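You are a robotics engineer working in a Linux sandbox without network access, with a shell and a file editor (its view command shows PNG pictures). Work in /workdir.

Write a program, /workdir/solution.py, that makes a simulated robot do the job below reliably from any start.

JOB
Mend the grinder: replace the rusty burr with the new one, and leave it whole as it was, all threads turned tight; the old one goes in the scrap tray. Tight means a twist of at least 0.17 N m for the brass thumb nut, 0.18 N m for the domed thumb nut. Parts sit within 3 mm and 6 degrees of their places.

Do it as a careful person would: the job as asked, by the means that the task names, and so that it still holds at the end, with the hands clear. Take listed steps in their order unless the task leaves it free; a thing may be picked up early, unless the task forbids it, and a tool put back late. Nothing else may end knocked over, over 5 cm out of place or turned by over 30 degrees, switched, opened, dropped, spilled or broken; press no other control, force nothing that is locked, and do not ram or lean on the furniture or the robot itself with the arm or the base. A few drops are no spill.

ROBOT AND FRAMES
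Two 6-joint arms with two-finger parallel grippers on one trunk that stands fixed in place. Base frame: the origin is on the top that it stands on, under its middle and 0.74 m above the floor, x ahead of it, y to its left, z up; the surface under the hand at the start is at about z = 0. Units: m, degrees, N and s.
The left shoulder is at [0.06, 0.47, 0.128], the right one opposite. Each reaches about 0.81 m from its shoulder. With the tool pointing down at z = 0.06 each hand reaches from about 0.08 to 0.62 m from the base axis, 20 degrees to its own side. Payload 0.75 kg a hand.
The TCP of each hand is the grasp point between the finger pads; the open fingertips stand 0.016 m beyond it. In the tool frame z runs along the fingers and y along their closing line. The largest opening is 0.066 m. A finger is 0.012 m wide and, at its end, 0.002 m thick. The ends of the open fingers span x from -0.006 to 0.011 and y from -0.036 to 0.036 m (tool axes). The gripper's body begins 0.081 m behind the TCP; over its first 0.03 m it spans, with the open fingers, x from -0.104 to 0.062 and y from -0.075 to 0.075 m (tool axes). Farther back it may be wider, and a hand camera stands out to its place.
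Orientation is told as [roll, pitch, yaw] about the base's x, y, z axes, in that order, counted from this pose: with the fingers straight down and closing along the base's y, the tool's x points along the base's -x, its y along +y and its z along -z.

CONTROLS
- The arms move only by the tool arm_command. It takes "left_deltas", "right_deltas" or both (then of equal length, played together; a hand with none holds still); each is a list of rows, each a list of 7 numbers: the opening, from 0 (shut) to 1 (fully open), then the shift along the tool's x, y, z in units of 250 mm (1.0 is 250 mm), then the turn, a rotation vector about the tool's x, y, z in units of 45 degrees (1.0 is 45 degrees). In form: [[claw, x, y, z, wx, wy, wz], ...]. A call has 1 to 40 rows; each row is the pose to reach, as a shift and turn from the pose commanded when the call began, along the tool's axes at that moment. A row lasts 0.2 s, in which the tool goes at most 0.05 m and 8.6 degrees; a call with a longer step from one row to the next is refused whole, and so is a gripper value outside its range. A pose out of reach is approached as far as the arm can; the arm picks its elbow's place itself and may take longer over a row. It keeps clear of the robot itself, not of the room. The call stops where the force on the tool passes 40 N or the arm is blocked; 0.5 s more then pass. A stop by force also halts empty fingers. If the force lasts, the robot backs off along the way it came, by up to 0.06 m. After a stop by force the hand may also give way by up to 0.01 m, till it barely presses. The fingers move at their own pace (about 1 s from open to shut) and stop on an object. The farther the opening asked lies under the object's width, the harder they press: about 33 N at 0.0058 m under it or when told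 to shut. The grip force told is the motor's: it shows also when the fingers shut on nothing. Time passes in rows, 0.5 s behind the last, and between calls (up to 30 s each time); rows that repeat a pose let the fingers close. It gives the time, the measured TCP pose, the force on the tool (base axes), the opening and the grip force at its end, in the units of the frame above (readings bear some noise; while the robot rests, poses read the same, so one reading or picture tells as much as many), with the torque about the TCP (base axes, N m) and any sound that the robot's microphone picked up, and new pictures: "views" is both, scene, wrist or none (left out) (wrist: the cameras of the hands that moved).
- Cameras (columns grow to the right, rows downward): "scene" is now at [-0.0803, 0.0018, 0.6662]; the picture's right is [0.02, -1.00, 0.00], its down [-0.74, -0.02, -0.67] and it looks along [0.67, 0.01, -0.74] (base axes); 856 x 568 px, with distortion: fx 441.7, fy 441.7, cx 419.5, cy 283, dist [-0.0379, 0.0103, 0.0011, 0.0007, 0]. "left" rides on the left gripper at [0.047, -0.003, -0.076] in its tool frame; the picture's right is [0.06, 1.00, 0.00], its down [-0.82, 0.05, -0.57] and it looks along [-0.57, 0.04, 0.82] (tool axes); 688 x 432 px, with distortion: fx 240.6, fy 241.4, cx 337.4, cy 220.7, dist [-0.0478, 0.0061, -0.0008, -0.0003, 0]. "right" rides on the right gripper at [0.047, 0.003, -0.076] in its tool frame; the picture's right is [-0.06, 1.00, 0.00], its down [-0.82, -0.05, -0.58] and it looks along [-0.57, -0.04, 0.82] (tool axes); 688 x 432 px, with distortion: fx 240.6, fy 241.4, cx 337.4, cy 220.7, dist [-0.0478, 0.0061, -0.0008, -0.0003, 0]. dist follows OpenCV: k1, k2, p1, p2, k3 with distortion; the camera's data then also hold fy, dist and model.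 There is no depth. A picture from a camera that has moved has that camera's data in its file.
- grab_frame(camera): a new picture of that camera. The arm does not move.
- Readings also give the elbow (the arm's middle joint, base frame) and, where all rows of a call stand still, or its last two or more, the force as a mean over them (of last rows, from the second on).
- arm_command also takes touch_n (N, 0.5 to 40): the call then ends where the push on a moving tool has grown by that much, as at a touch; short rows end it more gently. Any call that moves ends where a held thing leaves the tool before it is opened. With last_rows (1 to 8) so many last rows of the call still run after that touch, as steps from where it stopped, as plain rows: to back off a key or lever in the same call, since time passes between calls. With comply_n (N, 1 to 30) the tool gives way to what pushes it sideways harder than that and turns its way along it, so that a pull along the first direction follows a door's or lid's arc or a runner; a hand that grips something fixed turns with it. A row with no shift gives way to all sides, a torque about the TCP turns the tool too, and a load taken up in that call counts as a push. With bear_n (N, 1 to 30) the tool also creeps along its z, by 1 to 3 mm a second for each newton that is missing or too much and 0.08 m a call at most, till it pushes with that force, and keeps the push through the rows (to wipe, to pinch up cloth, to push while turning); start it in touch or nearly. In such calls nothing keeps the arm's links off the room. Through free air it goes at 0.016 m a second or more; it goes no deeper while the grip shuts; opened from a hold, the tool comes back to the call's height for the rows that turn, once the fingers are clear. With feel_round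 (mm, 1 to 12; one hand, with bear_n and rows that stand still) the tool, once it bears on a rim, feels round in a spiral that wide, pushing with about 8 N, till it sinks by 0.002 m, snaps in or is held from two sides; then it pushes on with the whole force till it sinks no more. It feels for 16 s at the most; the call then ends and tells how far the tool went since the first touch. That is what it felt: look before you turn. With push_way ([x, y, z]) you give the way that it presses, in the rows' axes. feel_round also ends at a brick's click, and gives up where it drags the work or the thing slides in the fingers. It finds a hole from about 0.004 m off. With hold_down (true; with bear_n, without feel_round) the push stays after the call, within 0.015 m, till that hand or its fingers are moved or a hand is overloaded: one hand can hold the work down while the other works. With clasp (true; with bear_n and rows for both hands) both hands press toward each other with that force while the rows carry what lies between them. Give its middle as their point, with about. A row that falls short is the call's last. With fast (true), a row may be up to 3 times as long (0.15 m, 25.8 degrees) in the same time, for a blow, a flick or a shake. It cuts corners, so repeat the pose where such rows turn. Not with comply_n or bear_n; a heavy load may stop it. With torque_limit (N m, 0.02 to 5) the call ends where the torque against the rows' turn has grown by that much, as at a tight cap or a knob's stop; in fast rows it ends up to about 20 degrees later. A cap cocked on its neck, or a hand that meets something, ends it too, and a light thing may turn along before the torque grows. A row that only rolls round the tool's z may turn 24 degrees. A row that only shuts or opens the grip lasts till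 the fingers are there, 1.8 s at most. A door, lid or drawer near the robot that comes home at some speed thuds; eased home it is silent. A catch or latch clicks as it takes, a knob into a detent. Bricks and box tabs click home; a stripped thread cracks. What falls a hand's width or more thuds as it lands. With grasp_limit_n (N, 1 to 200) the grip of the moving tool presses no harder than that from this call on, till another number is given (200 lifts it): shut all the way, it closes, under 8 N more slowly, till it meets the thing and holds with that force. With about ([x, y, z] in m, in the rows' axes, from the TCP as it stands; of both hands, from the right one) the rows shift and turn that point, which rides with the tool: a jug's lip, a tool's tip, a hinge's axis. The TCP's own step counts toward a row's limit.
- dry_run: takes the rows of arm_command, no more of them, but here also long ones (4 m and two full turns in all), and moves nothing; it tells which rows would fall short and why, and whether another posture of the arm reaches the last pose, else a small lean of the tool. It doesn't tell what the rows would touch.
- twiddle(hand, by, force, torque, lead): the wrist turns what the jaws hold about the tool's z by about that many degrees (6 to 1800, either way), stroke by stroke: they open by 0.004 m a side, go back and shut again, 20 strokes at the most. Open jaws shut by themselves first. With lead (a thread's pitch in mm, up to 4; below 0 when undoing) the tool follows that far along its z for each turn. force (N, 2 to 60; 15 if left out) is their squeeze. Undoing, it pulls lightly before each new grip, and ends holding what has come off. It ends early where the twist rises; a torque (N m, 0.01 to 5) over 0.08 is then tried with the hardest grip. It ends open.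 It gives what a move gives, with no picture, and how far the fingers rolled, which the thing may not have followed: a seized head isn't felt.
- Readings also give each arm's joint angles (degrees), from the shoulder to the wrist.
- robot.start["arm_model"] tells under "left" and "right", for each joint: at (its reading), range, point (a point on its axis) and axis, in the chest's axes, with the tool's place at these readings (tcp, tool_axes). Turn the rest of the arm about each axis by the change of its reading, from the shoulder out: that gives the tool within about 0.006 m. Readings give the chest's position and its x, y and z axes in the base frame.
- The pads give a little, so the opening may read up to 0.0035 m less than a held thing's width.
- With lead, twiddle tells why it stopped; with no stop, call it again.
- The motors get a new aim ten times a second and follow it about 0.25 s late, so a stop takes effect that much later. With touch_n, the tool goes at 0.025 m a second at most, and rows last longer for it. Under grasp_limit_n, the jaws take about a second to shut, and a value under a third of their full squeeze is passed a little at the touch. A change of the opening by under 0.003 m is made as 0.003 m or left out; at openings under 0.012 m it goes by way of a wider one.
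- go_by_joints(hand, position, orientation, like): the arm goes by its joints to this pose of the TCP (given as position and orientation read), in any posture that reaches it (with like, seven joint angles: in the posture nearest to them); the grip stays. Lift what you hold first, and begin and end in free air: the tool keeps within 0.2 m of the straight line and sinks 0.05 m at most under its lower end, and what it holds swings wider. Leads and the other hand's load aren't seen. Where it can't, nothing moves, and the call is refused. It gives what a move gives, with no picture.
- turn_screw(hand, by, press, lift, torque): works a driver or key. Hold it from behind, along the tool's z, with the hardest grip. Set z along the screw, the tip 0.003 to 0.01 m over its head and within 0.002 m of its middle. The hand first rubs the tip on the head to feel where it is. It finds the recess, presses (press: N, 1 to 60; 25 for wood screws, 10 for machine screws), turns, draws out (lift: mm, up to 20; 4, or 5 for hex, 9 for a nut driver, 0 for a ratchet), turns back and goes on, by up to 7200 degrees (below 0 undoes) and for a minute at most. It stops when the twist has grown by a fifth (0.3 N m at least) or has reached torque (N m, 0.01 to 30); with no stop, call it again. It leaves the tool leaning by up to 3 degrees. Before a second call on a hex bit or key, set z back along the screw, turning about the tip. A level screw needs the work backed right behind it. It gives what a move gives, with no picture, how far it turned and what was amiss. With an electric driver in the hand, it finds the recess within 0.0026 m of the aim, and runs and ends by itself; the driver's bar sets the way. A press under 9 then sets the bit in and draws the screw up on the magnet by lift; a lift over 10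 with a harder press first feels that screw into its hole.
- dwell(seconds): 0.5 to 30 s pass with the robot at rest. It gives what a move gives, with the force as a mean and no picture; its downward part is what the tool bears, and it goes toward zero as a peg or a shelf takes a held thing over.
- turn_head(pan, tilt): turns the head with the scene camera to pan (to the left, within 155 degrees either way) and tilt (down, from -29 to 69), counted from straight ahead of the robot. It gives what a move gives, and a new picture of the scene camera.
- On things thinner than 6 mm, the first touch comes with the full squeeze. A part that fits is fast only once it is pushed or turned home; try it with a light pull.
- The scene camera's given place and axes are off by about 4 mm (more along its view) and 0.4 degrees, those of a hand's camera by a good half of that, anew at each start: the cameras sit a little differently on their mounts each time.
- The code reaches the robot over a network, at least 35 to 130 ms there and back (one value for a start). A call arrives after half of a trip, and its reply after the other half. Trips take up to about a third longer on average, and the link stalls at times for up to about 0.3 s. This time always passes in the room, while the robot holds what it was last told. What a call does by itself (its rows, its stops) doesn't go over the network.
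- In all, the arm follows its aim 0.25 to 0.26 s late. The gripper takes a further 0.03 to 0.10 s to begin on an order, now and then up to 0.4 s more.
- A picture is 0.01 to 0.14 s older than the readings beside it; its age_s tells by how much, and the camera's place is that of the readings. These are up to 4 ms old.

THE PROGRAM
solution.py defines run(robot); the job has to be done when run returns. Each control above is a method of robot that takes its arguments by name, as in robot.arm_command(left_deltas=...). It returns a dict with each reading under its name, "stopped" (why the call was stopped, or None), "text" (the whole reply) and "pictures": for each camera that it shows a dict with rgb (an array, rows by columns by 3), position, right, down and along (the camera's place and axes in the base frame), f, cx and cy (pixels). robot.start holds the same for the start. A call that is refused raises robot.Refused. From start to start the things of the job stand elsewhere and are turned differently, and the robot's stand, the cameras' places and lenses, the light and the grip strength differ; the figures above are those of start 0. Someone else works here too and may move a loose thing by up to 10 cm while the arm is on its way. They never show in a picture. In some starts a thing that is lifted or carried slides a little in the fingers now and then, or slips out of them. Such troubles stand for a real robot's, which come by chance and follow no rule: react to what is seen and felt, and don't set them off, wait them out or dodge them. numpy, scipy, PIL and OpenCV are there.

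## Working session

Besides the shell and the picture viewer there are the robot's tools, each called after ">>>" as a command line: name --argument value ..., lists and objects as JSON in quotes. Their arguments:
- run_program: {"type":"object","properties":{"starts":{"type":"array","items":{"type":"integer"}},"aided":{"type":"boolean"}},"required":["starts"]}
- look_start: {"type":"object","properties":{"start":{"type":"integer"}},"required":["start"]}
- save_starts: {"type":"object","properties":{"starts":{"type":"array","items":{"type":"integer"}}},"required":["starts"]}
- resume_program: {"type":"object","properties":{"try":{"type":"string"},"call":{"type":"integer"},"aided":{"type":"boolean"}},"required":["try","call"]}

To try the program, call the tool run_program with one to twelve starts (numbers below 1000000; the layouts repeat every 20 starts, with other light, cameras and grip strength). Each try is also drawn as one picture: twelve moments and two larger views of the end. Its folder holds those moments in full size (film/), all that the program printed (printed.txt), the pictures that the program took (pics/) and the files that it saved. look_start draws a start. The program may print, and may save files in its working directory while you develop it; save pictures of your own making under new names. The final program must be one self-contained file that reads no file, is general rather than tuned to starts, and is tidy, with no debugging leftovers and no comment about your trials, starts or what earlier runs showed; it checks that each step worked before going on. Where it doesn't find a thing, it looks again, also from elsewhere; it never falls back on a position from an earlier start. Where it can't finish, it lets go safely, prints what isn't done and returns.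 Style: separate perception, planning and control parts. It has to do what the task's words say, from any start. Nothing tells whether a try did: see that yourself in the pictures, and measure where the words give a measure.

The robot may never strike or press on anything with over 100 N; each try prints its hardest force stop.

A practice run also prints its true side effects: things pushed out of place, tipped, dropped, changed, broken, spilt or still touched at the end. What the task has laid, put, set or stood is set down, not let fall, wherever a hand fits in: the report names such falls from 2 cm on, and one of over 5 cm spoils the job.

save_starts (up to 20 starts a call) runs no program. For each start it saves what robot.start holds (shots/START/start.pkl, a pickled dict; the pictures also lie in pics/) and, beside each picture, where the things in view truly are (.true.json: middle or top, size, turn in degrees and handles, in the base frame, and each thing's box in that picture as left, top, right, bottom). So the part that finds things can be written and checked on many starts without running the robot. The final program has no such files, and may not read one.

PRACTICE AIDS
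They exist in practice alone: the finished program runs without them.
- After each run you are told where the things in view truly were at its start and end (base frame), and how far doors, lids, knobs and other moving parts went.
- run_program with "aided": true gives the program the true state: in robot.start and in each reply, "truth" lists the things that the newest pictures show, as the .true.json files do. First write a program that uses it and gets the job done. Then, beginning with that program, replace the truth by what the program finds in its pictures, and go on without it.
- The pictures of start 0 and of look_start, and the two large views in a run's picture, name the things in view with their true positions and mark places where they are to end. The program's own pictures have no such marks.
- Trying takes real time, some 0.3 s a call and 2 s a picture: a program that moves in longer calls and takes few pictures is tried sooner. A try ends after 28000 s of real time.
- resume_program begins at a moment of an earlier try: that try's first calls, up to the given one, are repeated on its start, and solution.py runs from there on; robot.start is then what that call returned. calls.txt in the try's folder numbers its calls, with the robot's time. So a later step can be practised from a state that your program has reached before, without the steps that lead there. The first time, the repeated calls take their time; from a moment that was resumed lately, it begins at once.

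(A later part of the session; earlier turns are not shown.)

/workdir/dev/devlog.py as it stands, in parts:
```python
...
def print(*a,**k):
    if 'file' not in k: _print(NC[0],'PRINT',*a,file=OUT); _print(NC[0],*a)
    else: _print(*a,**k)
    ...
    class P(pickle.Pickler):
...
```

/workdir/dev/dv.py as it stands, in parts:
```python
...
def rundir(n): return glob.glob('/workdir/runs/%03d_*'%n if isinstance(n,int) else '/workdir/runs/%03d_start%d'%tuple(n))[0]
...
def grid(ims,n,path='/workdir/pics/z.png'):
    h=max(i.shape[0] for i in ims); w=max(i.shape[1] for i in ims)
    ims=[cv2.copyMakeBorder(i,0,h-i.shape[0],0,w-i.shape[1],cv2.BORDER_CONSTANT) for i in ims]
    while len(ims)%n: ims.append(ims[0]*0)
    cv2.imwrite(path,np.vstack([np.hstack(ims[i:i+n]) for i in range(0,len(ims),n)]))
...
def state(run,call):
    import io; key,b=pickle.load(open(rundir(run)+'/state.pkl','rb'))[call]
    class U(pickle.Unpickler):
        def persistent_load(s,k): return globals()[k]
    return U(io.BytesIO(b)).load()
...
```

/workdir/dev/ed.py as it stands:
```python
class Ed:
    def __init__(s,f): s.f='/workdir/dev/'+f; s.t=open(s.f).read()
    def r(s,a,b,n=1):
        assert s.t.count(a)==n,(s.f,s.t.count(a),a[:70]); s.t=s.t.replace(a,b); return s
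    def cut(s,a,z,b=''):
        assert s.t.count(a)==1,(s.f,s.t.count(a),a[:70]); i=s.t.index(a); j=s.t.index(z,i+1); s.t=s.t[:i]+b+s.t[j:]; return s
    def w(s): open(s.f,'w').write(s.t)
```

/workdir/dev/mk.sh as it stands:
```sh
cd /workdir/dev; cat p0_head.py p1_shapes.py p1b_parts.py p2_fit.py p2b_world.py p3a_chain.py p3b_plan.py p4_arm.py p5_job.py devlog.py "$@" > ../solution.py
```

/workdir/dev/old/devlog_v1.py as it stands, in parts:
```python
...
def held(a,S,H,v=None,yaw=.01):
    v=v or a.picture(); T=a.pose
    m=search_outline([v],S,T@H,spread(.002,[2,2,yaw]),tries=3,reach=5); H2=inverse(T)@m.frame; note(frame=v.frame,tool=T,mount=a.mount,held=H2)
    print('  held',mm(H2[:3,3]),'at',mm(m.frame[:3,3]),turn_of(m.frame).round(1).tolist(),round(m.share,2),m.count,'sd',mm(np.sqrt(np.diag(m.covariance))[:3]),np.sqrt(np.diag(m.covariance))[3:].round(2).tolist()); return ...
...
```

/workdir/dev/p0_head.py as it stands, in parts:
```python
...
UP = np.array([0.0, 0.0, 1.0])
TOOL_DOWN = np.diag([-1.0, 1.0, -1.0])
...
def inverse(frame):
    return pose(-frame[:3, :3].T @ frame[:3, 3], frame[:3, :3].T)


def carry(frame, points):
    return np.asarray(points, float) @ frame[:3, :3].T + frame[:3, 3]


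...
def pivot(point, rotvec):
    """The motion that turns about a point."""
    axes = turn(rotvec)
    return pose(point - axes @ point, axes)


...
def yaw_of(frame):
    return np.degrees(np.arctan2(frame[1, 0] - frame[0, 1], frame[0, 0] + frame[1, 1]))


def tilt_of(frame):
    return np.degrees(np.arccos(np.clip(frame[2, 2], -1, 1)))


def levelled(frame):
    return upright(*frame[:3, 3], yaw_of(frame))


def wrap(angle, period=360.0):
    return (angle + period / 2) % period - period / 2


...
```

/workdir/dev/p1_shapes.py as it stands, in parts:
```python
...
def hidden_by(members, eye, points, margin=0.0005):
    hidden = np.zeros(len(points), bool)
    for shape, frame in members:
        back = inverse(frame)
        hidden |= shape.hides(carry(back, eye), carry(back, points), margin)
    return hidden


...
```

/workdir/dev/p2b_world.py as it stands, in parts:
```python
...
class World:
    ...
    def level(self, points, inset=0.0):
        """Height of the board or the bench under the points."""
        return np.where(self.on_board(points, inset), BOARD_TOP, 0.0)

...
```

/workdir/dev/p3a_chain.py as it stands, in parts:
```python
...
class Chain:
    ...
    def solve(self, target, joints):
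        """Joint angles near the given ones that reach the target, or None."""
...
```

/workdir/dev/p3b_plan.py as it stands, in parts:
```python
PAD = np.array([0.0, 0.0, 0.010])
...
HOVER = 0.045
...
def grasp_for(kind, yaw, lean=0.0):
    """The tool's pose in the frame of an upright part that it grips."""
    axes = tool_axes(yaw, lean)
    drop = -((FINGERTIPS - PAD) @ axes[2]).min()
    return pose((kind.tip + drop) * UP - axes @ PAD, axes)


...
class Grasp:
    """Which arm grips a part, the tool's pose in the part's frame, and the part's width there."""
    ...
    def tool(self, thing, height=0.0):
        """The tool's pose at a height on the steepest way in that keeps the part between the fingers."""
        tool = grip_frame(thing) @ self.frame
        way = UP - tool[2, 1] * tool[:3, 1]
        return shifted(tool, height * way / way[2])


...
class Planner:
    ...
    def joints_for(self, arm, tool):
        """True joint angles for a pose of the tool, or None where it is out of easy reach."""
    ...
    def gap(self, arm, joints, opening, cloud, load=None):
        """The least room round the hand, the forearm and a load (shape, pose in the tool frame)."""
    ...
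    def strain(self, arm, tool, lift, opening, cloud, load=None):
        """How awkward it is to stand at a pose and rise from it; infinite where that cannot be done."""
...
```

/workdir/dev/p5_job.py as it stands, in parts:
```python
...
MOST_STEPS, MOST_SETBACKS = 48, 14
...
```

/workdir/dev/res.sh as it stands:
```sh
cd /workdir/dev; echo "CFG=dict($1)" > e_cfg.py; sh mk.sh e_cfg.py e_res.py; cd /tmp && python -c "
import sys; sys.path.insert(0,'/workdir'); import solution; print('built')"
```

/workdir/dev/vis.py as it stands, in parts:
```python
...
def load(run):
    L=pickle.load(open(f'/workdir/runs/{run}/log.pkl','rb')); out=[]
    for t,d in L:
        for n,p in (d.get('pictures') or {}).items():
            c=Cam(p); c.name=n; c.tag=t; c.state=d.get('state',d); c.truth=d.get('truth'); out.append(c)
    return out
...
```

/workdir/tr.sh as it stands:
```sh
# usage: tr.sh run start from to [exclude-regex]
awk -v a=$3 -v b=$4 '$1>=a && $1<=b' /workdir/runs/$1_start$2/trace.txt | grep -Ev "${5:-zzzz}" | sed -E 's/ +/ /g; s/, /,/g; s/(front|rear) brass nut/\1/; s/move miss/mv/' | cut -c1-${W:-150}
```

```bash
cd /workdir/dev; sed -n 331,700p p5_job.py; cat e_res.py e_drop.py
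```

```text
            stopped = self.feel(arm, self.tool_for(frame, aim), touching)
            progress = (before - self.height_over(arm, frame)) / step
            idle = idle + 1 if progress < 0.25 else 0
            if stopped or arm.read("wrist_force")[2] + self.load.kind.weight > (7 if progress < 0.5 else 14):
                return

    def wiggle(self, arm):
        """Rocks the load a little to all sides; tells whether it sank."""
        centre = arm.pose
        for radius in (0.001, 0.002):
            for angle in np.radians(np.arange(0, 360, 90) + 45000 * radius):
                step = np.r_[radius * np.cos(angle), radius * np.sin(angle), -0.003, 0, 0, 2 * np.cos(angle)]
                self.feel(arm, nudged(centre, step))
                if arm.pose[2, 3] < centre[2, 3] - 0.0018:
                    return True
        return False

    def release(self, arm, frame, seated=False):
        """Lets go of the load, which is then taken to be in that pose, and draws the hand up."""
        arm.relax()
        self.load.frame, self.load.seated, self.load = frame, seated, None
        arm.set_opening(self.girth + FINGER_ROOM)
        self.move(arm, shifted(arm.pose, 0.035 * UP))

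    def hover(self, arm, goal, height=HOVER):
        """Carries the load to a height over its goal; gives the pose that it is to take there."""
        put = self.planner.plan_put(arm, self.load, self.held, goal)
        if put is None:
            raise Trouble(f"there is no way to put the {self.load.name} down")
        self.travel(arm, self.tool_for(put[1], height))
        return put[1]

    def set_down(self, arm, goal):
        """Stands the load on the board or in the tray."""
        thing, world = self.load, self.world
        frame = self.hover(arm, goal)
        self.sight_load(arm, arm.picture())
        if goal == "tray":
            if not self.find_tray(chain([self.rig.look(0, 56)], self.bench_views())):
                raise Lost("the scrap tray is not where it was")
            frame = self.hover(arm, goal)
        self.lower(arm, frame)
        height = self.height_over(arm, frame)
        if height > 0.013:
            world.shunned.append((thing.kind.shape, frame))
            raise Trouble(f"something is in the way of the {thing.name}")
        load = arm.pose @ self.held
        floor = height + carry(frame, thing.kind.shape.corners)[:, 2].min()
        self.release(arm, upright(*load[:2, 3], floor, yaw_of(load)))
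        if tilt_of(load) > 15:
            thing.lose(thing.frame)
        else:
            self.insist(arm, thing, wide=True)
            thing.placed = goal == "tray" and world.in_tray(thing)

    def line_up(self, arm, aim, height, wide=False):
        """Holds the load over a pose in the grinder's frame, by pictures of both unless the load hides the grinder."""
        for attempt in range(4):
            view = arm.picture()
            hidden = self.load is self.world.hopper
            seen = (self.fix(arm, view, wide and attempt == 0) or hidden) & self.sight_load(arm, view)
            tool = self.tool_for(self.world.body @ aim, height)
            miss = difference(tool, arm.pose)
            if seen and np.hypot(*miss[:2]) < 0.001 and abs(miss[2]) < 0.004:
                return
            self.check(arm, arm.settle(tool, height=0.003))
        if not seen:
            raise Trouble(f"the {self.load.name} is not seen over its seat")

    def mount(self, arm):
        """Puts the load on its seat, and tightens it if it is a nut."""
        thing, kind, world = self.load, self.load.kind, self.world
        aim = inverse(world.body) @ self.hover(arm, "seat", kind.clear)
        self.line_up(arm, aim, kind.clear - 0.003, wide=True)
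        if kind.clear - kind.gate > 0.02:
            self.move(arm, self.tool_for(world.body @ aim, kind.gate + 0.018), 0.008)
            self.line_up(arm, aim, kind.gate + 0.012)
        self.sink(arm, aim)
        if kind.thread:
            self.screw(arm, thing)
        else:
            self.release(arm, world.body @ (aim @ CRANK_SAG if kind is CRANK_KIND else aim), seated=True)
        self.inspect(arm, thing)

    def sink(self, arm, aim):
        """Lowers the load along its shaft or stud; where it catches, eases it up and lines it up anew."""
        kind, floor = self.load.kind, (self.world.body @ aim)[2, 3]
        for attempt in range(6):
            self.lower(arm, self.world.body @ aim, kind.gate)
            view = arm.picture()
            self.fix(arm, view)
            self.sight_load(arm, view, floor + kind.thread)
            height = self.height_over(arm, self.world.body @ aim)
            if height < kind.thread - 0.0045:
                raise Trouble(f"the {self.load.name} has missed its seat")
            if height < ((kind.thread + kind.gate) / 2 if kind.thread else 0.0035):
                return
            if attempt % 2 == 0 or not self.wiggle(arm):
                arm.relax()
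                self.lift(arm, floor + height + 0.007)
                self.line_up(arm, aim, height + 0.005)
        raise Trouble(f"the {self.load.name} does not go onto its seat")

    def inspect(self, arm, thing):
        """Checks that a part sits on its seat, if need be from farther off."""
        world = self.world
        views = self.close_views(carry(world.seat(thing), thing.kind.shape.middle), 0.18, 2)
        nearby = [thing.frame] if self.sight(arm, thing) else []
        for frame in chain(nearby, (find_on_seat(view, world, thing) for view in views)):
            if frame is not None:
                thing.frame, seat = frame, world.seat(thing)
                thing.placed = np.linalg.norm(difference(frame, seat)[:3]) < 0.0028
                if thing.placed and thing is world.hopper:
                    thing.frame = upright(*frame[:2, 3], seat[2, 3], yaw_of(frame))
                if thing.placed:
                    return
        raise Trouble(f"the {thing.name} does not sit right")

    # ---- threads ----

    def centre(self, arm, thing, yaw, drop=0.0):
        """Looks at a nut between the open fingers and centres them on it; gives its height over its seat."""
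        thing.frame = shifted(thing.frame, -drop * UP)
        self.insist(arm, thing)
        height = thing.frame[2, 3] - self.world.seat(thing)[2, 3]
        if height < -0.003:
            thing.lose(thing.frame)
            raise Lost(f"the {thing.name} is not on its thread")
        self.check(arm, arm.settle(upright(*thing.frame[:3, 3]) @ grasp_for(thing.kind, yaw), side=0.001))
        arm.relax()
        return height

    @staticmethod
    def strokes(arm, kind, sweep, count, **options):
        """Grips, turns clockwise by sweep, lets go and turns back, count times."""
        wide = kind.opening
        return arm.roll([(0, 0), (0, sweep), (0, sweep), (wide, sweep), (wide, 0), (wide, 0)] * count, **options)

    def roll_to(self, arm, kind, turning, share):
        """Turns the open fingers to a share of the clockwise stroke."""
        angle = share * turning.sweep - turning.used(arm.yaw)
        if abs(angle) > 3:
            self.check(arm, arm.roll([(kind.opening, angle)] * 2))

    @staticmethod
    def most_strokes(sweep):
        return 40 // (4 + 2 * int(np.ceil(sweep / 23.5)))

    def unscrew(self, arm, thing):
        """Turns a nut off its thread, pulling at it after each of the last strokes; ends with it in the grip."""
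        kind, turning = thing.kind, self.turning(arm, thing)
        sweep, per_stroke = turning.sweep, turning.sweep / 360 * PITCH
        self.roll_to(arm, kind, turning, 1)
        turned, count = 0.0, 0
        while turned < 2 * kind.thread:
            height = max(turned, self.centre(arm, thing, turning.first - sweep, -count * per_stroke))
            count = min(self.most_strokes(sweep), int((kind.thread - 0.0005 - height) / per_stroke))
            if count > 0:
                self.check(arm, self.strokes(arm, kind, -sweep, count))
            else:
                count, self.held = 1, inverse(arm.pose) @ shifted(thing.frame, per_stroke * UP)
                self.check(arm, arm.roll([(0, 0), (0, -sweep), (0, -sweep)]))
                if self.comes_off(arm, 0.0018, 8):
                    return
                self.check(arm, arm.roll([(kind.opening, 0), (kind.opening, sweep), (kind.opening, sweep)]))
            turned += count * per_stroke
        raise Trouble(f"the {thing.name} does not come off its thread")

    def turning(self, arm, thing):
        turning = self.planner.turning(arm, thing)
        if turning is None:
            raise Trouble(f"there is no room to turn the {thing.name}")
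        return turning

    def screw(self, arm, thing):
        """Starts the held nut on its thread, runs it down and tightens it."""
        kind, turning = thing.kind, self.turning(arm, thing)
        sweep, wide = turning.sweep, kind.opening
        self.check(arm, arm.roll([(0, sweep), (0, sweep)]))
        arm.relax()
        thing.frame, thing.seated, self.load = upright(*(arm.pose @ self.held)[:3, 3]), True, None
        self.check(arm, arm.roll([(wide, 0), (wide, -sweep), (wide, -sweep)]))
        self.run_down(arm, thing, turning)
        for _ in range(3):
            if thing is self.world.dome and not self.crank_within(arm, turning, 1.5):
                self.straighten_crank()
                self.approach(thing, Grasp(arm, grasp_for(kind, turning.first - yaw_of(thing.frame)), kind.girth))
            self.tighten(arm, thing, turning)
            if thing is not self.world.dome or self.crank_within(arm, turning, 3.5):
                return self.move(arm, shifted(arm.pose, 0.022 * UP))
            self.roll_to(arm, kind, turning, 1)
            self.check(arm, self.strokes(arm, kind, -sweep, 1))
            self.roll_to(arm, kind, turning, 0)
        raise Trouble("the crank does not stay straight")

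    def run_down(self, arm, thing, turning):
        """Spins a nut down till it is about a turn from its seat."""
        per_stroke = turning.sweep / 360 * PITCH
        turned, count = per_stroke, 0
        while turned < 2 * thing.kind.thread:
            left = self.centre(arm, thing, turning.first, count * per_stroke)
            count = min(self.most_strokes(turning.sweep), int((left - 0.0012) / per_stroke))
            if count < 1:
                return
            self.check(arm, self.strokes(arm, thing.kind, turning.sweep, count))
            turned += count * per_stroke
        raise Trouble(f"the {thing.name} does not run down its thread")

    def tighten(self, arm, thing, turning):
        free = []
        for _ in range(8):
            for _ in range(1 if turning.sweep > 120 else 3):
                if self.snug(arm, thing.kind, turning, free):
                    return
            self.centre(arm, thing, turning.first)
        raise Trouble(f"the {thing.name} does not get tight")

    def crank_within(self, arm, turning, limit):
        """Whether the crank, which has play on its square, is seen within so many degrees of its place."""
        crank = self.world.crank
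        for share in (0, 0.5, 1):
            self.roll_to(arm, DOMED_KIND, turning, share)
            view = arm.picture()
            self.fix(arm, view)
            seat = self.world.seat(crank)
            match = see_part(view, CRANK, seat, [0.0007, 0.0007, 0.0005], [1.5, 0.5, 5], self.world.solids(crank), 16)
            if match.share > 0.35 and match.count > 18:
                crank.frame = match.frame
                self.roll_to(arm, DOMED_KIND, turning, 0)
                return abs(wrap(yaw_of(match.frame) - yaw_of(seat))) < limit
        return False

    def straighten_crank(self):
        """Shuts the fingers on the crank's knob where it ought to be."""
        self.move(self.busy, shifted(self.busy.pose, 0.025 * UP))
        plan = self.planner.plan_knob(self.busy)
        if plan is None:
            raise Trouble("the crank's knob cannot be reached")
        arm, tool = plan
        aim = inverse(self.world.body) @ tool
        self.travel(arm, shifted(tool, KNOB_KIND.clear * UP))
        arm.set_opening(FULL_OPENING)
        self.fix(arm, arm.picture(), wide=True)
        self.move(arm, self.world.body @ aim)
        self.fix(arm, arm.picture())
        arm.settle(self.world.body @ aim, height=0.003)
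        arm.set_opening(0.0)
        arm.set_opening(KNOB_KIND.opening)
        self.world.crank.frame = self.world.seat(self.world.crank)
        self.move(arm, shifted(arm.pose, KNOB_KIND.clear * UP))

    def snug(self, arm, kind, turning, free):
        """One slow stroke that feels for the seat, and there tightens the nut; tells whether it is tight."""
        sweep, tight = turning.sweep, False
        if arm.roll([(0, 0), (0, sweep), (0, sweep)], pace=8, torque_limit=0.1):
            friction, twists = np.clip(np.median(free or [0.06]), 0.03, 0.15), [0, 0]
            while not tight and turning.used(arm.yaw) < sweep + 2:
                if len(twists) > 8 and max(twists[-3:]) < friction + 0.07:
                    break
                arm.roll([(0, 2.0)] * 3)
                twists.append(arm.read("ft_torque")[2])
                tight = np.mean(twists[-2:]) > friction + self.TIGHT
        else:
            free.append(arm.read("ft_torque")[2])
        arm.set_opening(kind.opening)
        if not tight:
            self.roll_to(arm, kind, turning, 0)
        return tight

    # ---- whole steps ----

    def bring(self, thing, goal):
        """Brings a part to its goal, or first frees it, stands it up or puts it where the other arm reaches it."""
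        plan = self.planner.plan_move(thing, goal, self.busy)
        if plan is None:
            on_top = thing.astray and thing.raised
            thing.lose(thing.frame)
            thing.cover = self.world.cover_of(thing) if on_top else None
            raise Trouble(f"the {thing.name} cannot be reached where it lies")
        thing, goal, grasp = plan
        self.take(thing, grasp)
        if goal == "seat":
            self.mount(grasp.arm)
        else:
            self.set_down(grasp.arm, goal)

    def put_away(self, arm):
        """Sets the load aside or, where that cannot be done, lowers it onto whatever is under it."""
        thing, seat = self.load, self.world.seat(self.load)
        position = (arm.pose @ self.held)[:3, 3]
        try:
            threaded = distance_across(position, seat[:3, 3]) < 0.01
            self.lift(arm, seat[2, 3] + thing.kind.clear if threaded else position[2] + 0.015)
            self.set_down(arm, "aside")
            if thing.frame is not None:
                thing.lose(thing.frame)
        except Trouble:
            if self.load:
                self.lower(arm, shifted(arm.pose @ self.held, -(arm.pose @ self.held)[2, 3] * UP))
                thing.lose(arm.pose @ self.held)
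                self.release(arm, None)

    def withdraw(self):
        """Empties the working hand and draws it up."""
        arm = self.busy
        if self.load:
            self.put_away(arm)
        elif arm is not None:
            arm.relax()
            if arm.opening == 0:
                arm.set_opening(min(max(arm.width, 0.01) + FINGER_ROOM, FULL_OPENING))
            with suppress(Trouble):
                self.move(arm, shifted(arm.pose, 0.03 * UP))


# ======================================================================================
# The job
# ======================================================================================

MOST_STEPS, MOST_SETBACKS = 48, 14


def mend(worker):
    """Works step by step from what is known to be where, and takes up the work again after a setback."""
    setbacks, upset, unsure = 0, False, True
    worker.clear_view()
    for _ in range(MOST_STEPS):
        try:
            if upset:
                worker.withdraw()
            if unsure:
                worker.survey()
            upset = unsure = False
            worker.find_all()
            step = worker.planner.next_step()
            if step is None:
                return
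            worker.bring(*step)
        except Trouble as trouble:
            print(f"Setback: {trouble}")
            setbacks, upset, unsure = setbacks + 1, True, unsure or not isinstance(trouble, Lost)
            if setbacks > MOST_SETBACKS:
                break
    raise Impasse("too much went wrong")


def run(robot):
    worker = Worker(robot)
    try:
        mend(worker)
        print("The grinder has its new burr and is whole again; the rusty burr is in the scrap tray.")
    except Exception as error:
        undone = ", ".join(thing.name for thing in worker.world.things if not thing.placed)
        print(f"Not finished: {error}. Not in place: {undone}.")
        with suppress(Trouble):
            worker.withdraw()
    with suppress(Trouble):
        worker.rest()


class Done(BaseException): pass
DROP=dict(n=0,rng=np.random.default_rng(CFG.get('seed',1)),at=None,w=None,bad=0)
MOST_STEPS,MOST_SETBACKS=120,60
def _hover(w,a,goal,*x):
    DROP['w']=w
    if (w.load.name,goal)==CFG['key']:
        if DROP['n']>=len(CFG['drops']):
            if not CFG.get('go_on'): raise Done()
        else: DROP['at']=CFG['drops'][DROP['n']]; DROP['n']+=1; DROP['bad']=0
hook(Worker,'hover',pre=_hover)
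def _wd(w):
    DROP['bad']+=1
    if DROP['bad']>CFG.get('bad',4): raise Done()
hook(Worker,'withdraw',pre=_wd)
_route=Planner.route
def _droute(self,arm,tool,opening,load=None,margin=0.014):
    way=_route(self,arm,tool,opening,load,margin)
    if DROP['at'] is None or not load: return way
    d=DROP['at']; DROP['at']=None; pts=[arm.joints+arm.offsets,*way]
    _,i,q=min(((abs(distance_across(arm.chain.tool_at(q)[:3,3],tool[:3,3])-d),i,q) for i in range(len(way)) for q in arm.chain.blend(pts[i],pts[i+1],np.linspace(0.02,1,50))),key=lambda x:x[0])
    for q in way[:i]+[q]: arm.swing(q)
    print('DROP',DROP['w'].load.name,d,np.round(arm.pose[:3,3],2).tolist()); arm.send([np.eye(4)],[arm.width+.008]); arm.send([np.eye(4)],[0.0])
    if arm.width>.01: arm.send([np.eye(4)],[arm.width+.012]); arm.go(shifted(arm.pose,.03*UP)); arm.send([np.eye(4)],[0.0])
    DROP['w'].check_grip(arm)
    return way[i:]
Planner.route=_droute
def run(robot):
    w,key=unsnap(robot,'/workdir/runs/'+CFG['run'],CFG['call'])
    if not hasattr(w.planner,'turnings'): w.planner.turnings={}
    for t in w.world.things:
        if 'buried' in t.__dict__:
            t.cover=w.world.hopper if t.__dict__.pop('buried') else None
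            if t.frame is not None and t.name not in CFG.get('astray',()): t.last=None
    sv=Worker.survey; first=[1]
    def once(s):
        if first: first.pop()
        else: sv(s)
    Worker.survey=once; Worker.clear_view=lambda s:key==('withdraw',) and s.withdraw()
    def go():
        try: mend(w); print('whole')
        except Done: print('done',DROP['n'],DROP['bad'])
    guarded(go)
DROP=dict(n=0,rng=None,at=None,w=None,seen={})
def _hover(w,a,goal,*x):
    DROP['w']=w; key=(w.load.name,goal); first=key not in DROP['seen']; DROP['seen'][key]=1
    p=0.3 if w.load.name=='hopper' else 0.1 if w.load.name=='crank' else 0.2 if goal=='aside' else 0.35
    if first and DROP['n']<3 and DROP['rng'].random()<p: DROP['at']=DROP['rng'].uniform(0.05,1.0); DROP['n']+=1
hook(Worker,'hover',pre=_hover)
_route=Planner.route
def _droute(self,arm,tool,opening,load=None,margin=0.014):
    way=_route(self,arm,tool,opening,load,margin)
    if DROP['at'] is None or not load: return way
    s=DROP['at']*len(way); DROP['at']=None; i=min(int(s),len(way)-1); pts=[arm.joints+arm.offsets,*way]
    for q in way[:i]+[next(arm.chain.blend(pts[i],pts[i+1],[s-i]))]: arm.swing(q)
    print('DROP',DROP['w'].load.name,np.round(arm.pose[:3,3],2).tolist()); arm.send([np.eye(4)],[arm.width+.008]); arm.send([np.eye(4)],[0.0])
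    if arm.width>.01: arm.send([np.eye(4)],[arm.width+.012]); arm.go(shifted(arm.pose,.03*UP)); arm.send([np.eye(4)],[0.0])
    DROP['w'].check_grip(arm)
    return way[i:]
Planner.route=_droute
def run(robot):
    DROP['rng']=np.random.default_rng(int(robot.start['pictures']['scene']['rgb'].astype(int).sum())%99991)
    guarded(lambda:_run(robot))
```

```bash
cd /workdir/dev; export OMP_NUM_THREADS=1 OPENBLAS_NUM_THREADS=1; python - <<'E'
from ed import Ed
Ed('p2_fit.py').r("""    scores[hidden_by(obstacles, view.eye, spots + max(0.008, shape.radius / 3) * UP)] = 0
""","""    if obstacles:
        scores[hidden_by(obstacles, view.eye, spots + max(0.008, shape.radius / 3) * UP)] = 0
""").w()
E
cat dv.py t56.py; cat devlog.py; ls ../runs | tail -12; W=170 sh ../tr.sh 026 7 0 100 | tail -30
```

```text
import sys,pickle,glob,os
_src=''.join(open(os.environ.get('SRC','/workdir/dev/')+f).read() for f in open('/workdir/dev/mk.sh').read().split('cat ')[1].split(' devlog')[0].split())
exec(_src)
np.set_printoptions(suppress=True,linewidth=200,precision=4)
def rundir(n): return glob.glob('/workdir/runs/%03d_*'%n if isinstance(n,int) else '/workdir/runs/%03d_start%d'%tuple(n))[0]
def loadlog(n): return pickle.load(open(rundir(n)+'/log.pkl','rb'))
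def views(n):
    out=[]
    for i,(a,b,d) in enumerate(loadlog(n)):
        if a=='grab':
            v=View(d['picture']); v.i=i+1; v.cam=b; v.d=d; v.given=v.frame
            if 'frame' in d: v.frame=d['frame']
            out.append(v)
    return out
def draw(v,pts=(),k=2,roi=None,gam=1,label=None):
    im=v.rgb[...,::-1]
    if gam!=1: im=(255*(im/255.)**gam).astype(np.uint8)
    im=cv2.resize(im,None,fx=k,fy=k,interpolation=cv2.INTER_CUBIC)
    for P,col in zip(pts,[(0,255,0),(255,0,255),(255,255,0),(0,0,255)]*9):
        for u,w in (v.project(np.asarray(P)[:,:3]) if np.shape(P)[-1]>=3 else P):
            if 0<=u<2000 and 0<=w<2000: cv2.circle(im,(int(round((u+.5)*k-.5)),int(round((w+.5)*k-.5))),1,col,-1)
    if roi: im=im[int(roi[1]*k):int(roi[3]*k),int(roi[0]*k):int(roi[2]*k)].copy()
    cv2.putText(im,str(label if label is not None else getattr(v,'i','')),(3,15),0,.5,(0,255,255),1)
    return im
def grid(ims,n,path='/workdir/pics/z.png'):
    h=max(i.shape[0] for i in ims); w=max(i.shape[1] for i in ims)
    ims=[cv2.copyMakeBorder(i,0,h-i.shape[0],0,w-i.shape[1],cv2.BORDER_CONSTANT) for i in ims]
    while len(ims)%n: ims.append(ims[0]*0)
    cv2.imwrite(path,np.vstack([np.hstack(ims[i:i+n]) for i in range(0,len(ims),n)]))
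def mm(v): return np.round(np.asarray(v)*1e3,1).tolist()
def plot(ys,x=None,w=950,h=230,title='',dots=False):
    im=np.full((h,w,3),255,np.uint8); lo=min(np.nanmin(y) for y in ys); hi=max(np.nanmax(y) for y in ys)+1e-9
    for y,col in zip(ys,[(200,0,0),(0,0,220),(0,150,0),(0,140,200),(150,0,150),(0,0,0)]):
        xx=np.arange(len(y)) if x is None else np.asarray(x); P=np.c_[45+(xx-xx.min())/(np.ptp(xx)+1e-9)*(w-55),h-10-(np.asarray(y)-lo)/(hi-lo)*(h-20)].astype(np.int32)
        if not dots: cv2.polylines(im,[P],False,col,1,cv2.LINE_AA)
        for p in P: cv2.circle(im,tuple(int(a) for a in p),2,col,-1)
    cv2.putText(im,'%.2f'%hi,(0,14),0,.4,0); cv2.putText(im,'%.2f'%lo,(0,h-6),0,.4,0); cv2.putText(im,title+(' x %.2f..%.2f'%(xx.min(),xx.max()) if x is not None else ''),(60,14),0,.45,0); cv2.rectangle(im,(0,0),(w-1,h-1),(180,180,180))
    return im
def state(run,call):
    import io; key,b=pickle.load(open(rundir(run)+'/state.pkl','rb'))[call]
    class U(pickle.Unpickler):
        def persistent_load(s,k): return globals()[k]
    return U(io.BytesIO(b)).load()
def grabs(run,calls=None):
    out=[]; files=sorted([f for f in glob.glob(rundir(run)+'/pics/*.png') if 'scene' not in f and '/000_' not in f],key=lambda f:int(os.path.basename(f).split('_')[0])); L=[l for l in loadlog(run) if l[0]=='grab']
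    if len(files)!=len(L): print('pics',len(files),'grabs',len(L))
    for (a,b,d,n),f in zip(L,files[-len(L):]):
        if calls is None or n in calls:
            pic=dict(d['cam']); pic['rgb']=cv2.imread(f)[...,::-1]; v=View(pic); v.i=n; v.cam=b; v.d=d; v.given=v.frame
            v.frame=d['mount']; cov=np.zeros(v.covered.shape,np.uint8)
            for hull in Fingers(d['width']).hulls: cv2.fillConvexPoly(cov,cv2.convexHull(v.project(hull).astype(np.int32)),1)
            v.covered=cv2.dilate(cov,np.ones((7,7),np.uint8))>0
            v.frame=d['fits'][-1][0] if 'fits' in d else d['tool']@d['mount']; out.append(v)
    return out
from dv import *
import time
run=eval(sys.argv[1]); c=int(sys.argv[2]); w=state(run,c); W=w.world; th=[t for t in W.things if t.name.startswith(sys.argv[3])][0]
def fr(F): return None if F is None else (np.round(carry(F,th.kind.shape.middle)*1e3).astype(int).tolist(),round(tilt_of(F)),round(yaw_of(F)))
V=grabs(run,range(c,c+int(sys.argv[4]))); best=None
for v in V:
    t=time.time(); G=part_guesses(v,W,th,th.last[:3,3],.2); print(v.i,'%.0fs'%(time.time()-t),[('%.2f %.2f/%d'%(m,f.share,f.count),fr(f.frame)) for m,f in G[:2]]); v.m=G[0] if G else (0,None)
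V.sort(key=lambda v:-v.m[0]); t=time.time(); F=recognise(V[:2],W,th,carry(V[0].m[1].frame,th.kind.shape.middle)); print(fr(F),time.time()-t)
grid([draw(v,[outline_in(v,th.kind.shape,v.m[1].frame,W.solids(th))],k=.75,gam=.7) for v in V[:3]],3,'/workdir/pics/z%d.png'%run[1])
import pickle, os, sys, time, traceback
LOG=[]; NC=[0]; TR=[None]; STATE={}; OUT=open('trace.txt','w',buffering=1)
def mm(v): return np.round(np.asarray(v)*1e3,1).tolist()
def say(*a): print(NC[0],*a,file=OUT)
_print=print
def print(*a,**k):
    if 'file' not in k: _print(NC[0],'PRINT',*a,file=OUT); _print(NC[0],*a)
    else: _print(*a,**k)
_call=Rig.call
def _lcall(self,name,**k):
    r=_call(self,name,**k); NC[0]+=1
    if r.get('truth'): TR[0]=r['truth']
    LOG.append((name,k,{a:b for a,b in r.items() if a not in('pictures','truth','text')},NC[0]))
    if name=='turn_head': LOG.append(('look','scene',dict(truth=TR[0],cam={k:v for k,v in r['pictures']['scene'].items() if k!='rgb'}),NC[0]))
    snd=[l for l in r['text'].split('\n') if not l.startswith(('left_','right_','chest','head pan','t:','left joints','right joints'))]
    if snd and name=='arm_command': say('   >>',' | '.join(snd)[:200])
    return r
def _lgrab(self,camera):
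    r=self.robot.grab_frame(camera=camera); NC[0]+=1; TR[0]=r.get('truth'); a=[a for a in self.arms if a.side==camera][0]
    LOG.append(('grab',camera,dict(truth=TR[0],tool=a.pose,mount=a.mount,width=a.width,cam={k:v for k,v in r['pictures'][camera].items() if k!='rgb'}),NC[0])); return r['pictures'][camera]
Rig.call=_lcall; Rig.grab=_lgrab
NAMES={'domed nut':'domed thumb nut','front brass nut':'brass thumb nut','rear brass nut':'brass thumb nut','hopper':'iron hopper','new burr':'burr'}
def tru(thing,F):
    c=[t for t in TR[0] or [] if t['name']==NAMES.get(thing.name,thing.name)]
    if not c: return ''
    p=carry(F,thing.kind.shape.middle) if F is not None else np.zeros(3); t=min(c,key=lambda t:np.linalg.norm(t['centre']-p))
    return 'TRUE d=%s tilt %s yaw %s'%(np.round((p-t['centre'])*1e3).astype(int).tolist(),t['tilt'],t['yaw'])+(' at %s'%t['centre'] if np.linalg.norm(p-t['centre'])>.02 else '')
def st(a): return 'p %s F %s Tz %s w %.1f/%.0f'%(mm(a.pose[:3,3]),a.read('wrist_force'),a.read('ft_torque')[2],a.width*1e3,a.read('grip_force'))
def hook(cls,name,pre=None,post=None):
    f=getattr(cls,name) if cls else globals()[name]
    def g(*a,**k):
        if pre: pre(*a,**k)
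        r=f(*a,**k)
        if post: post(r,*a,**k)
        return r
    if cls: setattr(cls,name,g)
    else: globals()[name]=g
LAST={}
def _keep(r,view,shape,expected,*a,**k):
    LAST.setdefault('m',[]).append(r)
    if LOG and LOG[-1][0]=='grab': LOG[-1][2].setdefault('fits',[]).append((view.frame,expected,r.frame,r.share,r.count))
hook(None,'see_part',post=_keep); hook(None,'see_load',post=_keep)
def fr(F): return None if F is None else (np.round(F[:3,3]*1e3).astype(int).tolist(),round(tilt_of(F)),round(yaw_of(F)))
hook(Worker,'crank_within',post=lambda r,w,a,*x:say('    crank_within',r,'%.1f'%(yaw_of(w.world.crank.frame)-yaw_of(w.world.body)),_shares(),tru(w.world.crank,w.world.crank.frame)))
hook(None,'see_tool',post=lambda r,v,tool,*a,**k:say('    fix',mm(difference(r.frame,tool)[:3]),difference(r.frame,tool)[3:].round(1).tolist(),'%.2f'%r.share,r.count,'w%.0f'%r.worth()))
def _shares():
    M=LAST.pop('m',[]); m=max(M,key=lambda m:m.share,default=None)
    return '' if m is None else '%.2f/%d#%d'%(m.share,m.count,[x is m for x in M].index(True))
hook(Worker,'sight',post=lambda r,w,a,t,*x,**k:say('    sight',t.name,r,_shares(),mm((inverse(w.world.seat(t))@t.frame)[:3,3] if t.seated else t.frame[:3,3]),turn_of(t.frame).round(0).tolist() if t.kind.yaws else 'tl %.0f'%tilt_of(t.frame),tru(t,t.frame)))
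hook(Worker,'sight_load',post=lambda r,w,a,*x,**k:say('    load',_shares(),'H',mm(w.held[:3,3]),'rel',mm((inverse(w.world.seat(w.load))@a.pose@w.held)[:3,3]),turn_of(a.pose@w.held).round(1).tolist(),tru(w.load,a.pose@w.held)))
hook(Worker,'move',post=lambda r,w,a,T,*x,**k:say('      move miss',mm(difference(a.pose,T)[:3]),st(a)))
hook(Worker,'feel',post=lambda r,w,a,T,*x,**k:say('      feel miss',mm(difference(a.pose,T)[:3]),st(a)))
hook(Worker,'travel',post=lambda r,w,a,T,*x,**k:say('   travel',a.side,'miss',mm(difference(a.pose,T)[:3]),'q',a.joints.round().tolist(),st(a)))
hook(Arm,'roll',post=lambda r,a,keys,*x,**k:say('      roll',len(keys),max(keys,key=lambda k:abs(k[1]))[1],st(a),'yaw %.0f'%a.yaw))
hook(Worker,'comes_off',post=lambda r,w,a,*x:say('    pull',r,st(a)))
hook(Worker,'lower',post=lambda r,w,a,F,*x,**k:say('   lowered %.1f'%(w.height_over(a,F)*1e3),st(a)))
hook(Worker,'wiggle',post=lambda r,w,a,*x,**k:say('   wiggle',r,st(a)))
hook(None,'part_guesses',post=lambda r,v,w,t,*a,**k:(_shares(),say('   guesses',t.name,[('%.2f %.2f/%d'%(m,f.share,f.count),fr(f.frame)) for m,f in r[:3]],tru(t,r[0][1].frame) if r else '')))
hook(None,'recognise',post=lambda r,v,w,t,p:say('   recognise',t.name,fr(r),tru(t,r)))
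hook(None,'find_on_seat',post=lambda r,v,w,t:say('   on_seat',t.name,_shares(),None if r is None else mm((inverse(w.seat(t))@r)[:3,3]),tru(t,r)))
hook(World,'take_in',post=lambda r,w,v:say('   take_in',r,fr(w.body),fr(w.board)))
hook(None,'best_of',post=lambda r,v,s,*a,**k:s is TRAY and say('   tray',[('%.2f %.2f/%d'%(m,f.share,f.count),fr(f.frame)) for m,f in r[:3]]))
hook(Worker,'survey',post=lambda r,w:say('   survey',mm(w.rig.scene_shift),fr(w.world.body),[a.offsets.round(1).tolist() for a in w.arms]))
hook(Worker,'take',pre=lambda w,t,g:say('  TAKE',t.name,g.arm.side,'lean %.0f'%tilt_of(g.tool(t)[:3,:3]@TOOL_DOWN),'t',w.rig.reading['t']))
def snap(w,*key):
    rob=w.rig.robot; rd=w.rig.reading; w.rig.robot=None; w.rig.reading={k:v for k,v in rd.items() if k not in('pictures','truth')}
    names={id(v):k for k,v in globals().items() if isinstance(v,(Shape,Kind))}
    import io; b=io.BytesIO()
    class P(pickle.Pickler):
        def persistent_id(s,o):
            if id(o) in names: return names[id(o)]
            if isinstance(o,type) and globals().get(o.__name__) is o and o.__name__ in('Worker','Rig','Arm','Chain','World','Thing','Planner','Turning','Grasp','Alignment'): return o.__name__
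    try: P(b).dump(w); STATE[NC[0]]=(key,b.getvalue())
    except Exception as e: say('snapfail',e)
    w.rig.robot=rob; w.rig.reading=rd
def unsnap(robot,path,call):
    import io; key,b=pickle.load(open(path+'/state.pkl','rb'))[call]
    class U(pickle.Unpickler):
        def persistent_load(s,k): return globals()[k]
    w=U(io.BytesIO(b)).load(); w.rig.robot=robot; w.rig.reading.update(robot.start); NC[0]=call; return w,key
def _find(w,t,zoom):
    snap(w,t.name,'find'); say('FIND',t.name,fr(t.last),'t',w.rig.reading['t'])
hook(Worker,'find',pre=_find)
def _bring(w,t,goal): snap(w,t.name,goal); say('BRING',t.name,goal,'t',w.rig.reading['t'])
hook(Worker,'bring',pre=_bring)
def _withdraw(w): snap(w,'withdraw'); say('WITHDRAW')
hook(Worker,'withdraw',pre=_withdraw)
_mend=mend
def mend(w):
    try: _mend(w)
    except Exception: say(traceback.format_exc()); raise
def guarded(f):
    try: f()
    except Exception as e: say(traceback.format_exc()); print('FAILED at call',NC[0],repr(e)[:150])
    finally: pickle.dump(LOG,open('log.pkl','wb')); pickle.dump(STATE,open('state.pkl','wb')); print('cpu %.0f'%time.process_time())
_run=run
022_start59
023_start59
024_start51
025_start1
025_start12
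025_start13
025_start15
025_start4
025_start5
025_start7
025_start9
026_start7
```

```bash
cd /workdir/dev; export OMP_NUM_THREADS=1 OPENBLAS_NUM_THREADS=1; grep -E "recognise|FIND|BRING|PRINT" ../runs/026_start7/trace.txt | cut -c1-200; ls ../runs/026_start7/pics | head -30; python - <<'E'
from dv import *
print(list(pickle.load(open(rundir((26,7))+'/state.pkl','rb')).items()).__len__(), [(k,v[0]) for k,v in pickle.load(open(rundir((26,7))+'/state.pkl','rb')).items()])
E
```

```text
485 FIND hopper ([402, 151, 203], 1, -2) t 752.9
492    recognise hopper ([417, 145, 58], 40, 5) TRUE d=[3, -5, 1] tilt 41 yaw -85.0
492 BRING hopper seat t 771.0
492 PRINT Setback: the hopper cannot be reached where it lies
496 PRINT FAILED at call 496 AttributeError("'Group' object has no attribute 'radius'")
496 PRINT cpu 21
532_left.json
532_left.png
534_left.json
534_left.png
536_left.json
536_left.png
540_scene.json
540_scene.png
2 [(485, ('hopper', 'find')), (492, ('withdraw',))]
```

```bash
cd /workdir/dev; export OMP_NUM_THREADS=1 OPENBLAS_NUM_THREADS=1; cat > t57.py <<'E'
from dv import *
w=state((26,7),492); W=w.world; P=w.planner; h=W.hopper; h.frame=h.last; print(h.frame, W.body[:3,3], yaw_of(W.body))
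cloud=W.cloud(h)
for arm in w.arms:
  for yaw in (90,-90):
    for lean in (0,20,-20):
        g=Grasp(arm,grasp_for(h.kind,yaw,lean),h.kind.girth); T=g.tool(h)
        way=T[:2,3]-arm.chain.shoulder; b=np.degrees(np.arctan2(way[1],way[0])); s=np.sign(arm.chain.axes[:,2]); roll=wrap(yaw_of(T[:3,:3]@TOOL_DOWN)-b)
        q=arm.chain.solve(T,[s[0]*b,20,70,0,85,s[5]*roll])
        print(arm.side,yaw,lean,None if q is None else q.round(),P.joints_for(arm,T) is not None, None if q is None else P.gap(arm,q,h.kind.opening,cloud), P.strain(arm,T,HOVER,h.kind.opening,cloud))
print(w.arms[0].chain.limits)
grid([cv2.imread(rundir((26,7))+'/pics/'+f) for f in ('534_left.png','540_scene.png')],2)
E
python t57.py
```

```text
[[ 0.7661 -0.0815  0.6375  0.4171]
 [ 0.0608  0.9967  0.0545  0.145 ]
 [-0.6399 -0.003   0.7685  0.0578]
 [ 0.      0.      0.      1.    ]] [0.2951 0.055  0.012 ] -1.811622001199563
left 90 0 None False None inf
left 90 20 None False None inf
left 90 -20 [ 26.  48.  51.  38. 104. 129.] True -0.03371898829936981 inf
left -90 0 None False None inf
left -90 20 [ 25.  48.  50.  38. 104. -51.] True -0.035366859287023544 inf
left -90 -20 None False None inf
right 90 0 None False None inf
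right 90 20 None False None inf
right 90 -20 None False None inf
right -90 0 None False None inf
right -90 20 None False None inf
right -90 -20 None False None inf
[[-175.  175.]
 [-104.   70.]
 [   2.  178.]
 [-175.  175.]
 [-105.  126.]
 [-175.  175.]]
```

View /workdir/pics/z.png

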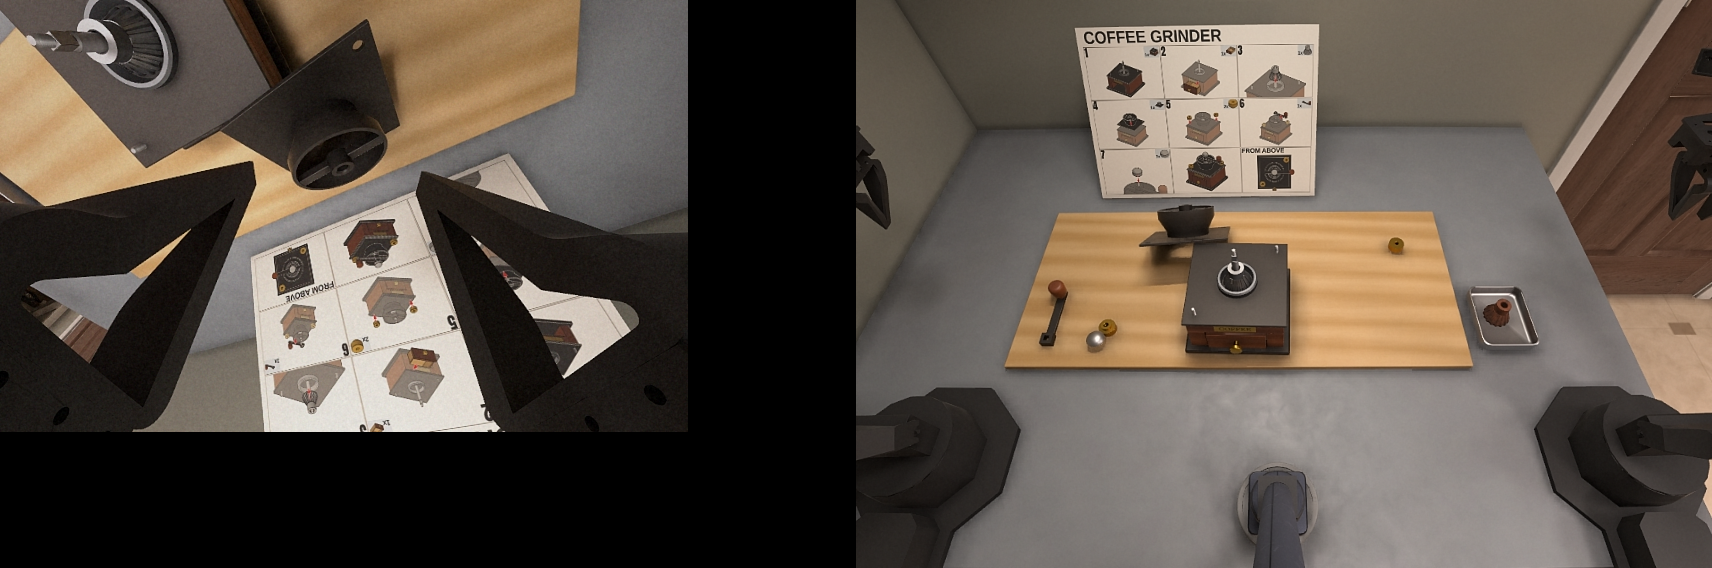

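```bash
cd /workdir/dev; export OMP_NUM_THREADS=1 OPENBLAS_NUM_THREADS=1; python - <<'E'
from ed import Ed
Ed('p3b_plan.py').r('''    """The frame from which grasps are counted: a part that stands about upright is gripped as if it stood level."""
    return thing.frame if tilt_of(thing.frame) > 13 else levelled(thing.frame)
''','''    """The frame from which grasps are counted: a part that leans is gripped as if it stood level, or more nearly so."""
    frame, tilt = thing.frame, tilt_of(thing.frame)
    if thing.fallen or tilt < 13:
        return frame if thing.fallen else levelled(frame)
    axis = np.cross(frame[:3, 2], UP)
    return pivot(carry(frame, (thing.kind.tip + 0.008) * UP), min(tilt, 20) * axis / np.linalg.norm(axis)) @ frame


def squared(held):
    """A standing part's pose in the tool frame once the pads have pressed its axis into their plane."""
    return pivot(PAD, [np.degrees(np.arctan(held[1, 2] / held[2, 2])), 0, 0]) @ held
''').w()
Ed('p5_job.py').r('''            self.held = inverse(arm.pose) @ thing.frame
            if thing.seated and not any''','''            held = inverse(arm.pose) @ thing.frame
            self.held = held if thing.fallen else squared(held)
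            if thing.seated and not any''').r("MOST_STEPS, MOST_SETBACKS = 48, 14","MOST_STEPS, MOST_SETBACKS = 60, 18").w()
E
python t57.py | head -18; sh res.sh "run='025_start7',call=485,key=('rear brass nut','seat'),drops=[]"
```

```text
[[ 0.7661 -0.0815  0.6375  0.4171]
 [ 0.0608  0.9967  0.0545  0.145 ]
 [-0.6399 -0.003   0.7685  0.0578]
 [ 0.      0.      0.      1.    ]] [0.2951 0.055  0.012 ] -1.811622001199563
left 90 0 [ 35.  45.  47.  13. 103. 131.] True 0.003291808068752289 22.98756520909082
left 90 20 None False None inf
left 90 -20 [ 29.  34.  69.  28.  83. 122.] True 0.005504921078681946 18.37155445580637
left -90 0 [ 35.  45.  47.  13. 103. -49.] True 0.0006355196237564087 21.59626828573538
left -90 20 [ 29.  34.  69.  28.  83. -58.] True -0.0003291293978691101 inf
left -90 -20 None False None inf
right 90 0 None False None inf
right 90 20 None False None inf
right 90 -20 None False None inf
right -90 0 None False None inf
right -90 20 None False None inf
right -90 -20 None False None inf
[[-175.  175.]
 [-104.   70.]
built
```

>>> resume_program --try "025_start7" --call 485 --aided true

```text
start 7: the program ran to its end; ended at 902 s after 61 calls; force stops 0; side effects: none; picture: runs/027_start7/film.png
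truly, at the start (base frame, m): grounds drawer middle [0.271, 0.06, 0.045], turned -90.0 degrees; burr middle [0.297, 0.22, 0.03], turned 137.0 degrees; iron hopper middle [0.295, 0.06, 0.124], turned -90.0 degrees; crank middle [0.295, 0.017, 0.169], turned -90.0 degrees; brass thumb nut middle [0.238, 0.117, 0.109], turned -90.0 degrees; brass thumb nut middle [0.352, 0.003, 0.109], turned -90.0 degrees; domed thumb nut middle [0.295, 0.06, 0.173], turned -90.0 degrees; rusty burr middle [0.295, 0.06, 0.115], turned -90.0 degrees; scrap top [0.28, -0.365, 0.004], turned -90.0 degrees; coffee grinder middle [0.295, 0.06, 0.092], turned -90.0 degrees; grinder parts board middle [0.355, 0.06, 0.006], turned -90.0 degrees; scrap tray middle [0.28, -0.365, 0.011], turned -90.0 degrees
truly, at the end (base frame, m): grounds drawer middle [0.27, 0.059, 0.045], turned -91.0 degrees; burr middle [0.293, 0.058, 0.115], turned 134.0 degrees; iron hopper middle [0.431, 0.151, 0.078], turned -85.0 degrees; crank middle [0.282, 0.359, 0.03], turned 0.0 degrees; brass thumb nut middle [0.26, 0.268, 0.02], turned -55.0 degrees; brass thumb nut middle [0.423, -0.213, 0.02], turned 127.0 degrees; domed thumb nut middle [0.236, 0.281, 0.022], turned -34.0 degrees; rusty burr middle [0.288, -0.362, 0.022], turned -163.0 degrees; scrap top [0.28, -0.365, 0.004], turned -90.0 degrees; coffee grinder middle [0.294, 0.058, 0.092], turned -91.0 degrees; grinder parts board middle [0.355, 0.06, 0.006], turned -90.0 degrees; scrap tray middle [0.28, -0.365, 0.011], turned -90.0 degrees; grinder leaflet middle [0.657, 0.135, 0.133], turned -89.0 degrees
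493 Setback: the left arm cannot reach [0.464 0.149 0.144]
507 Setback: the left arm cannot reach [0.464 0.149 0.144]
520 Setback: the left arm cannot reach [0.464 0.149 0.144]
533 Setback: the left arm cannot reach [0.464 0.149 0.144]
546 Setback: the left arm cannot reach [0.464 0.149 0.144]
546 done 0 5
546 cpu 41
```

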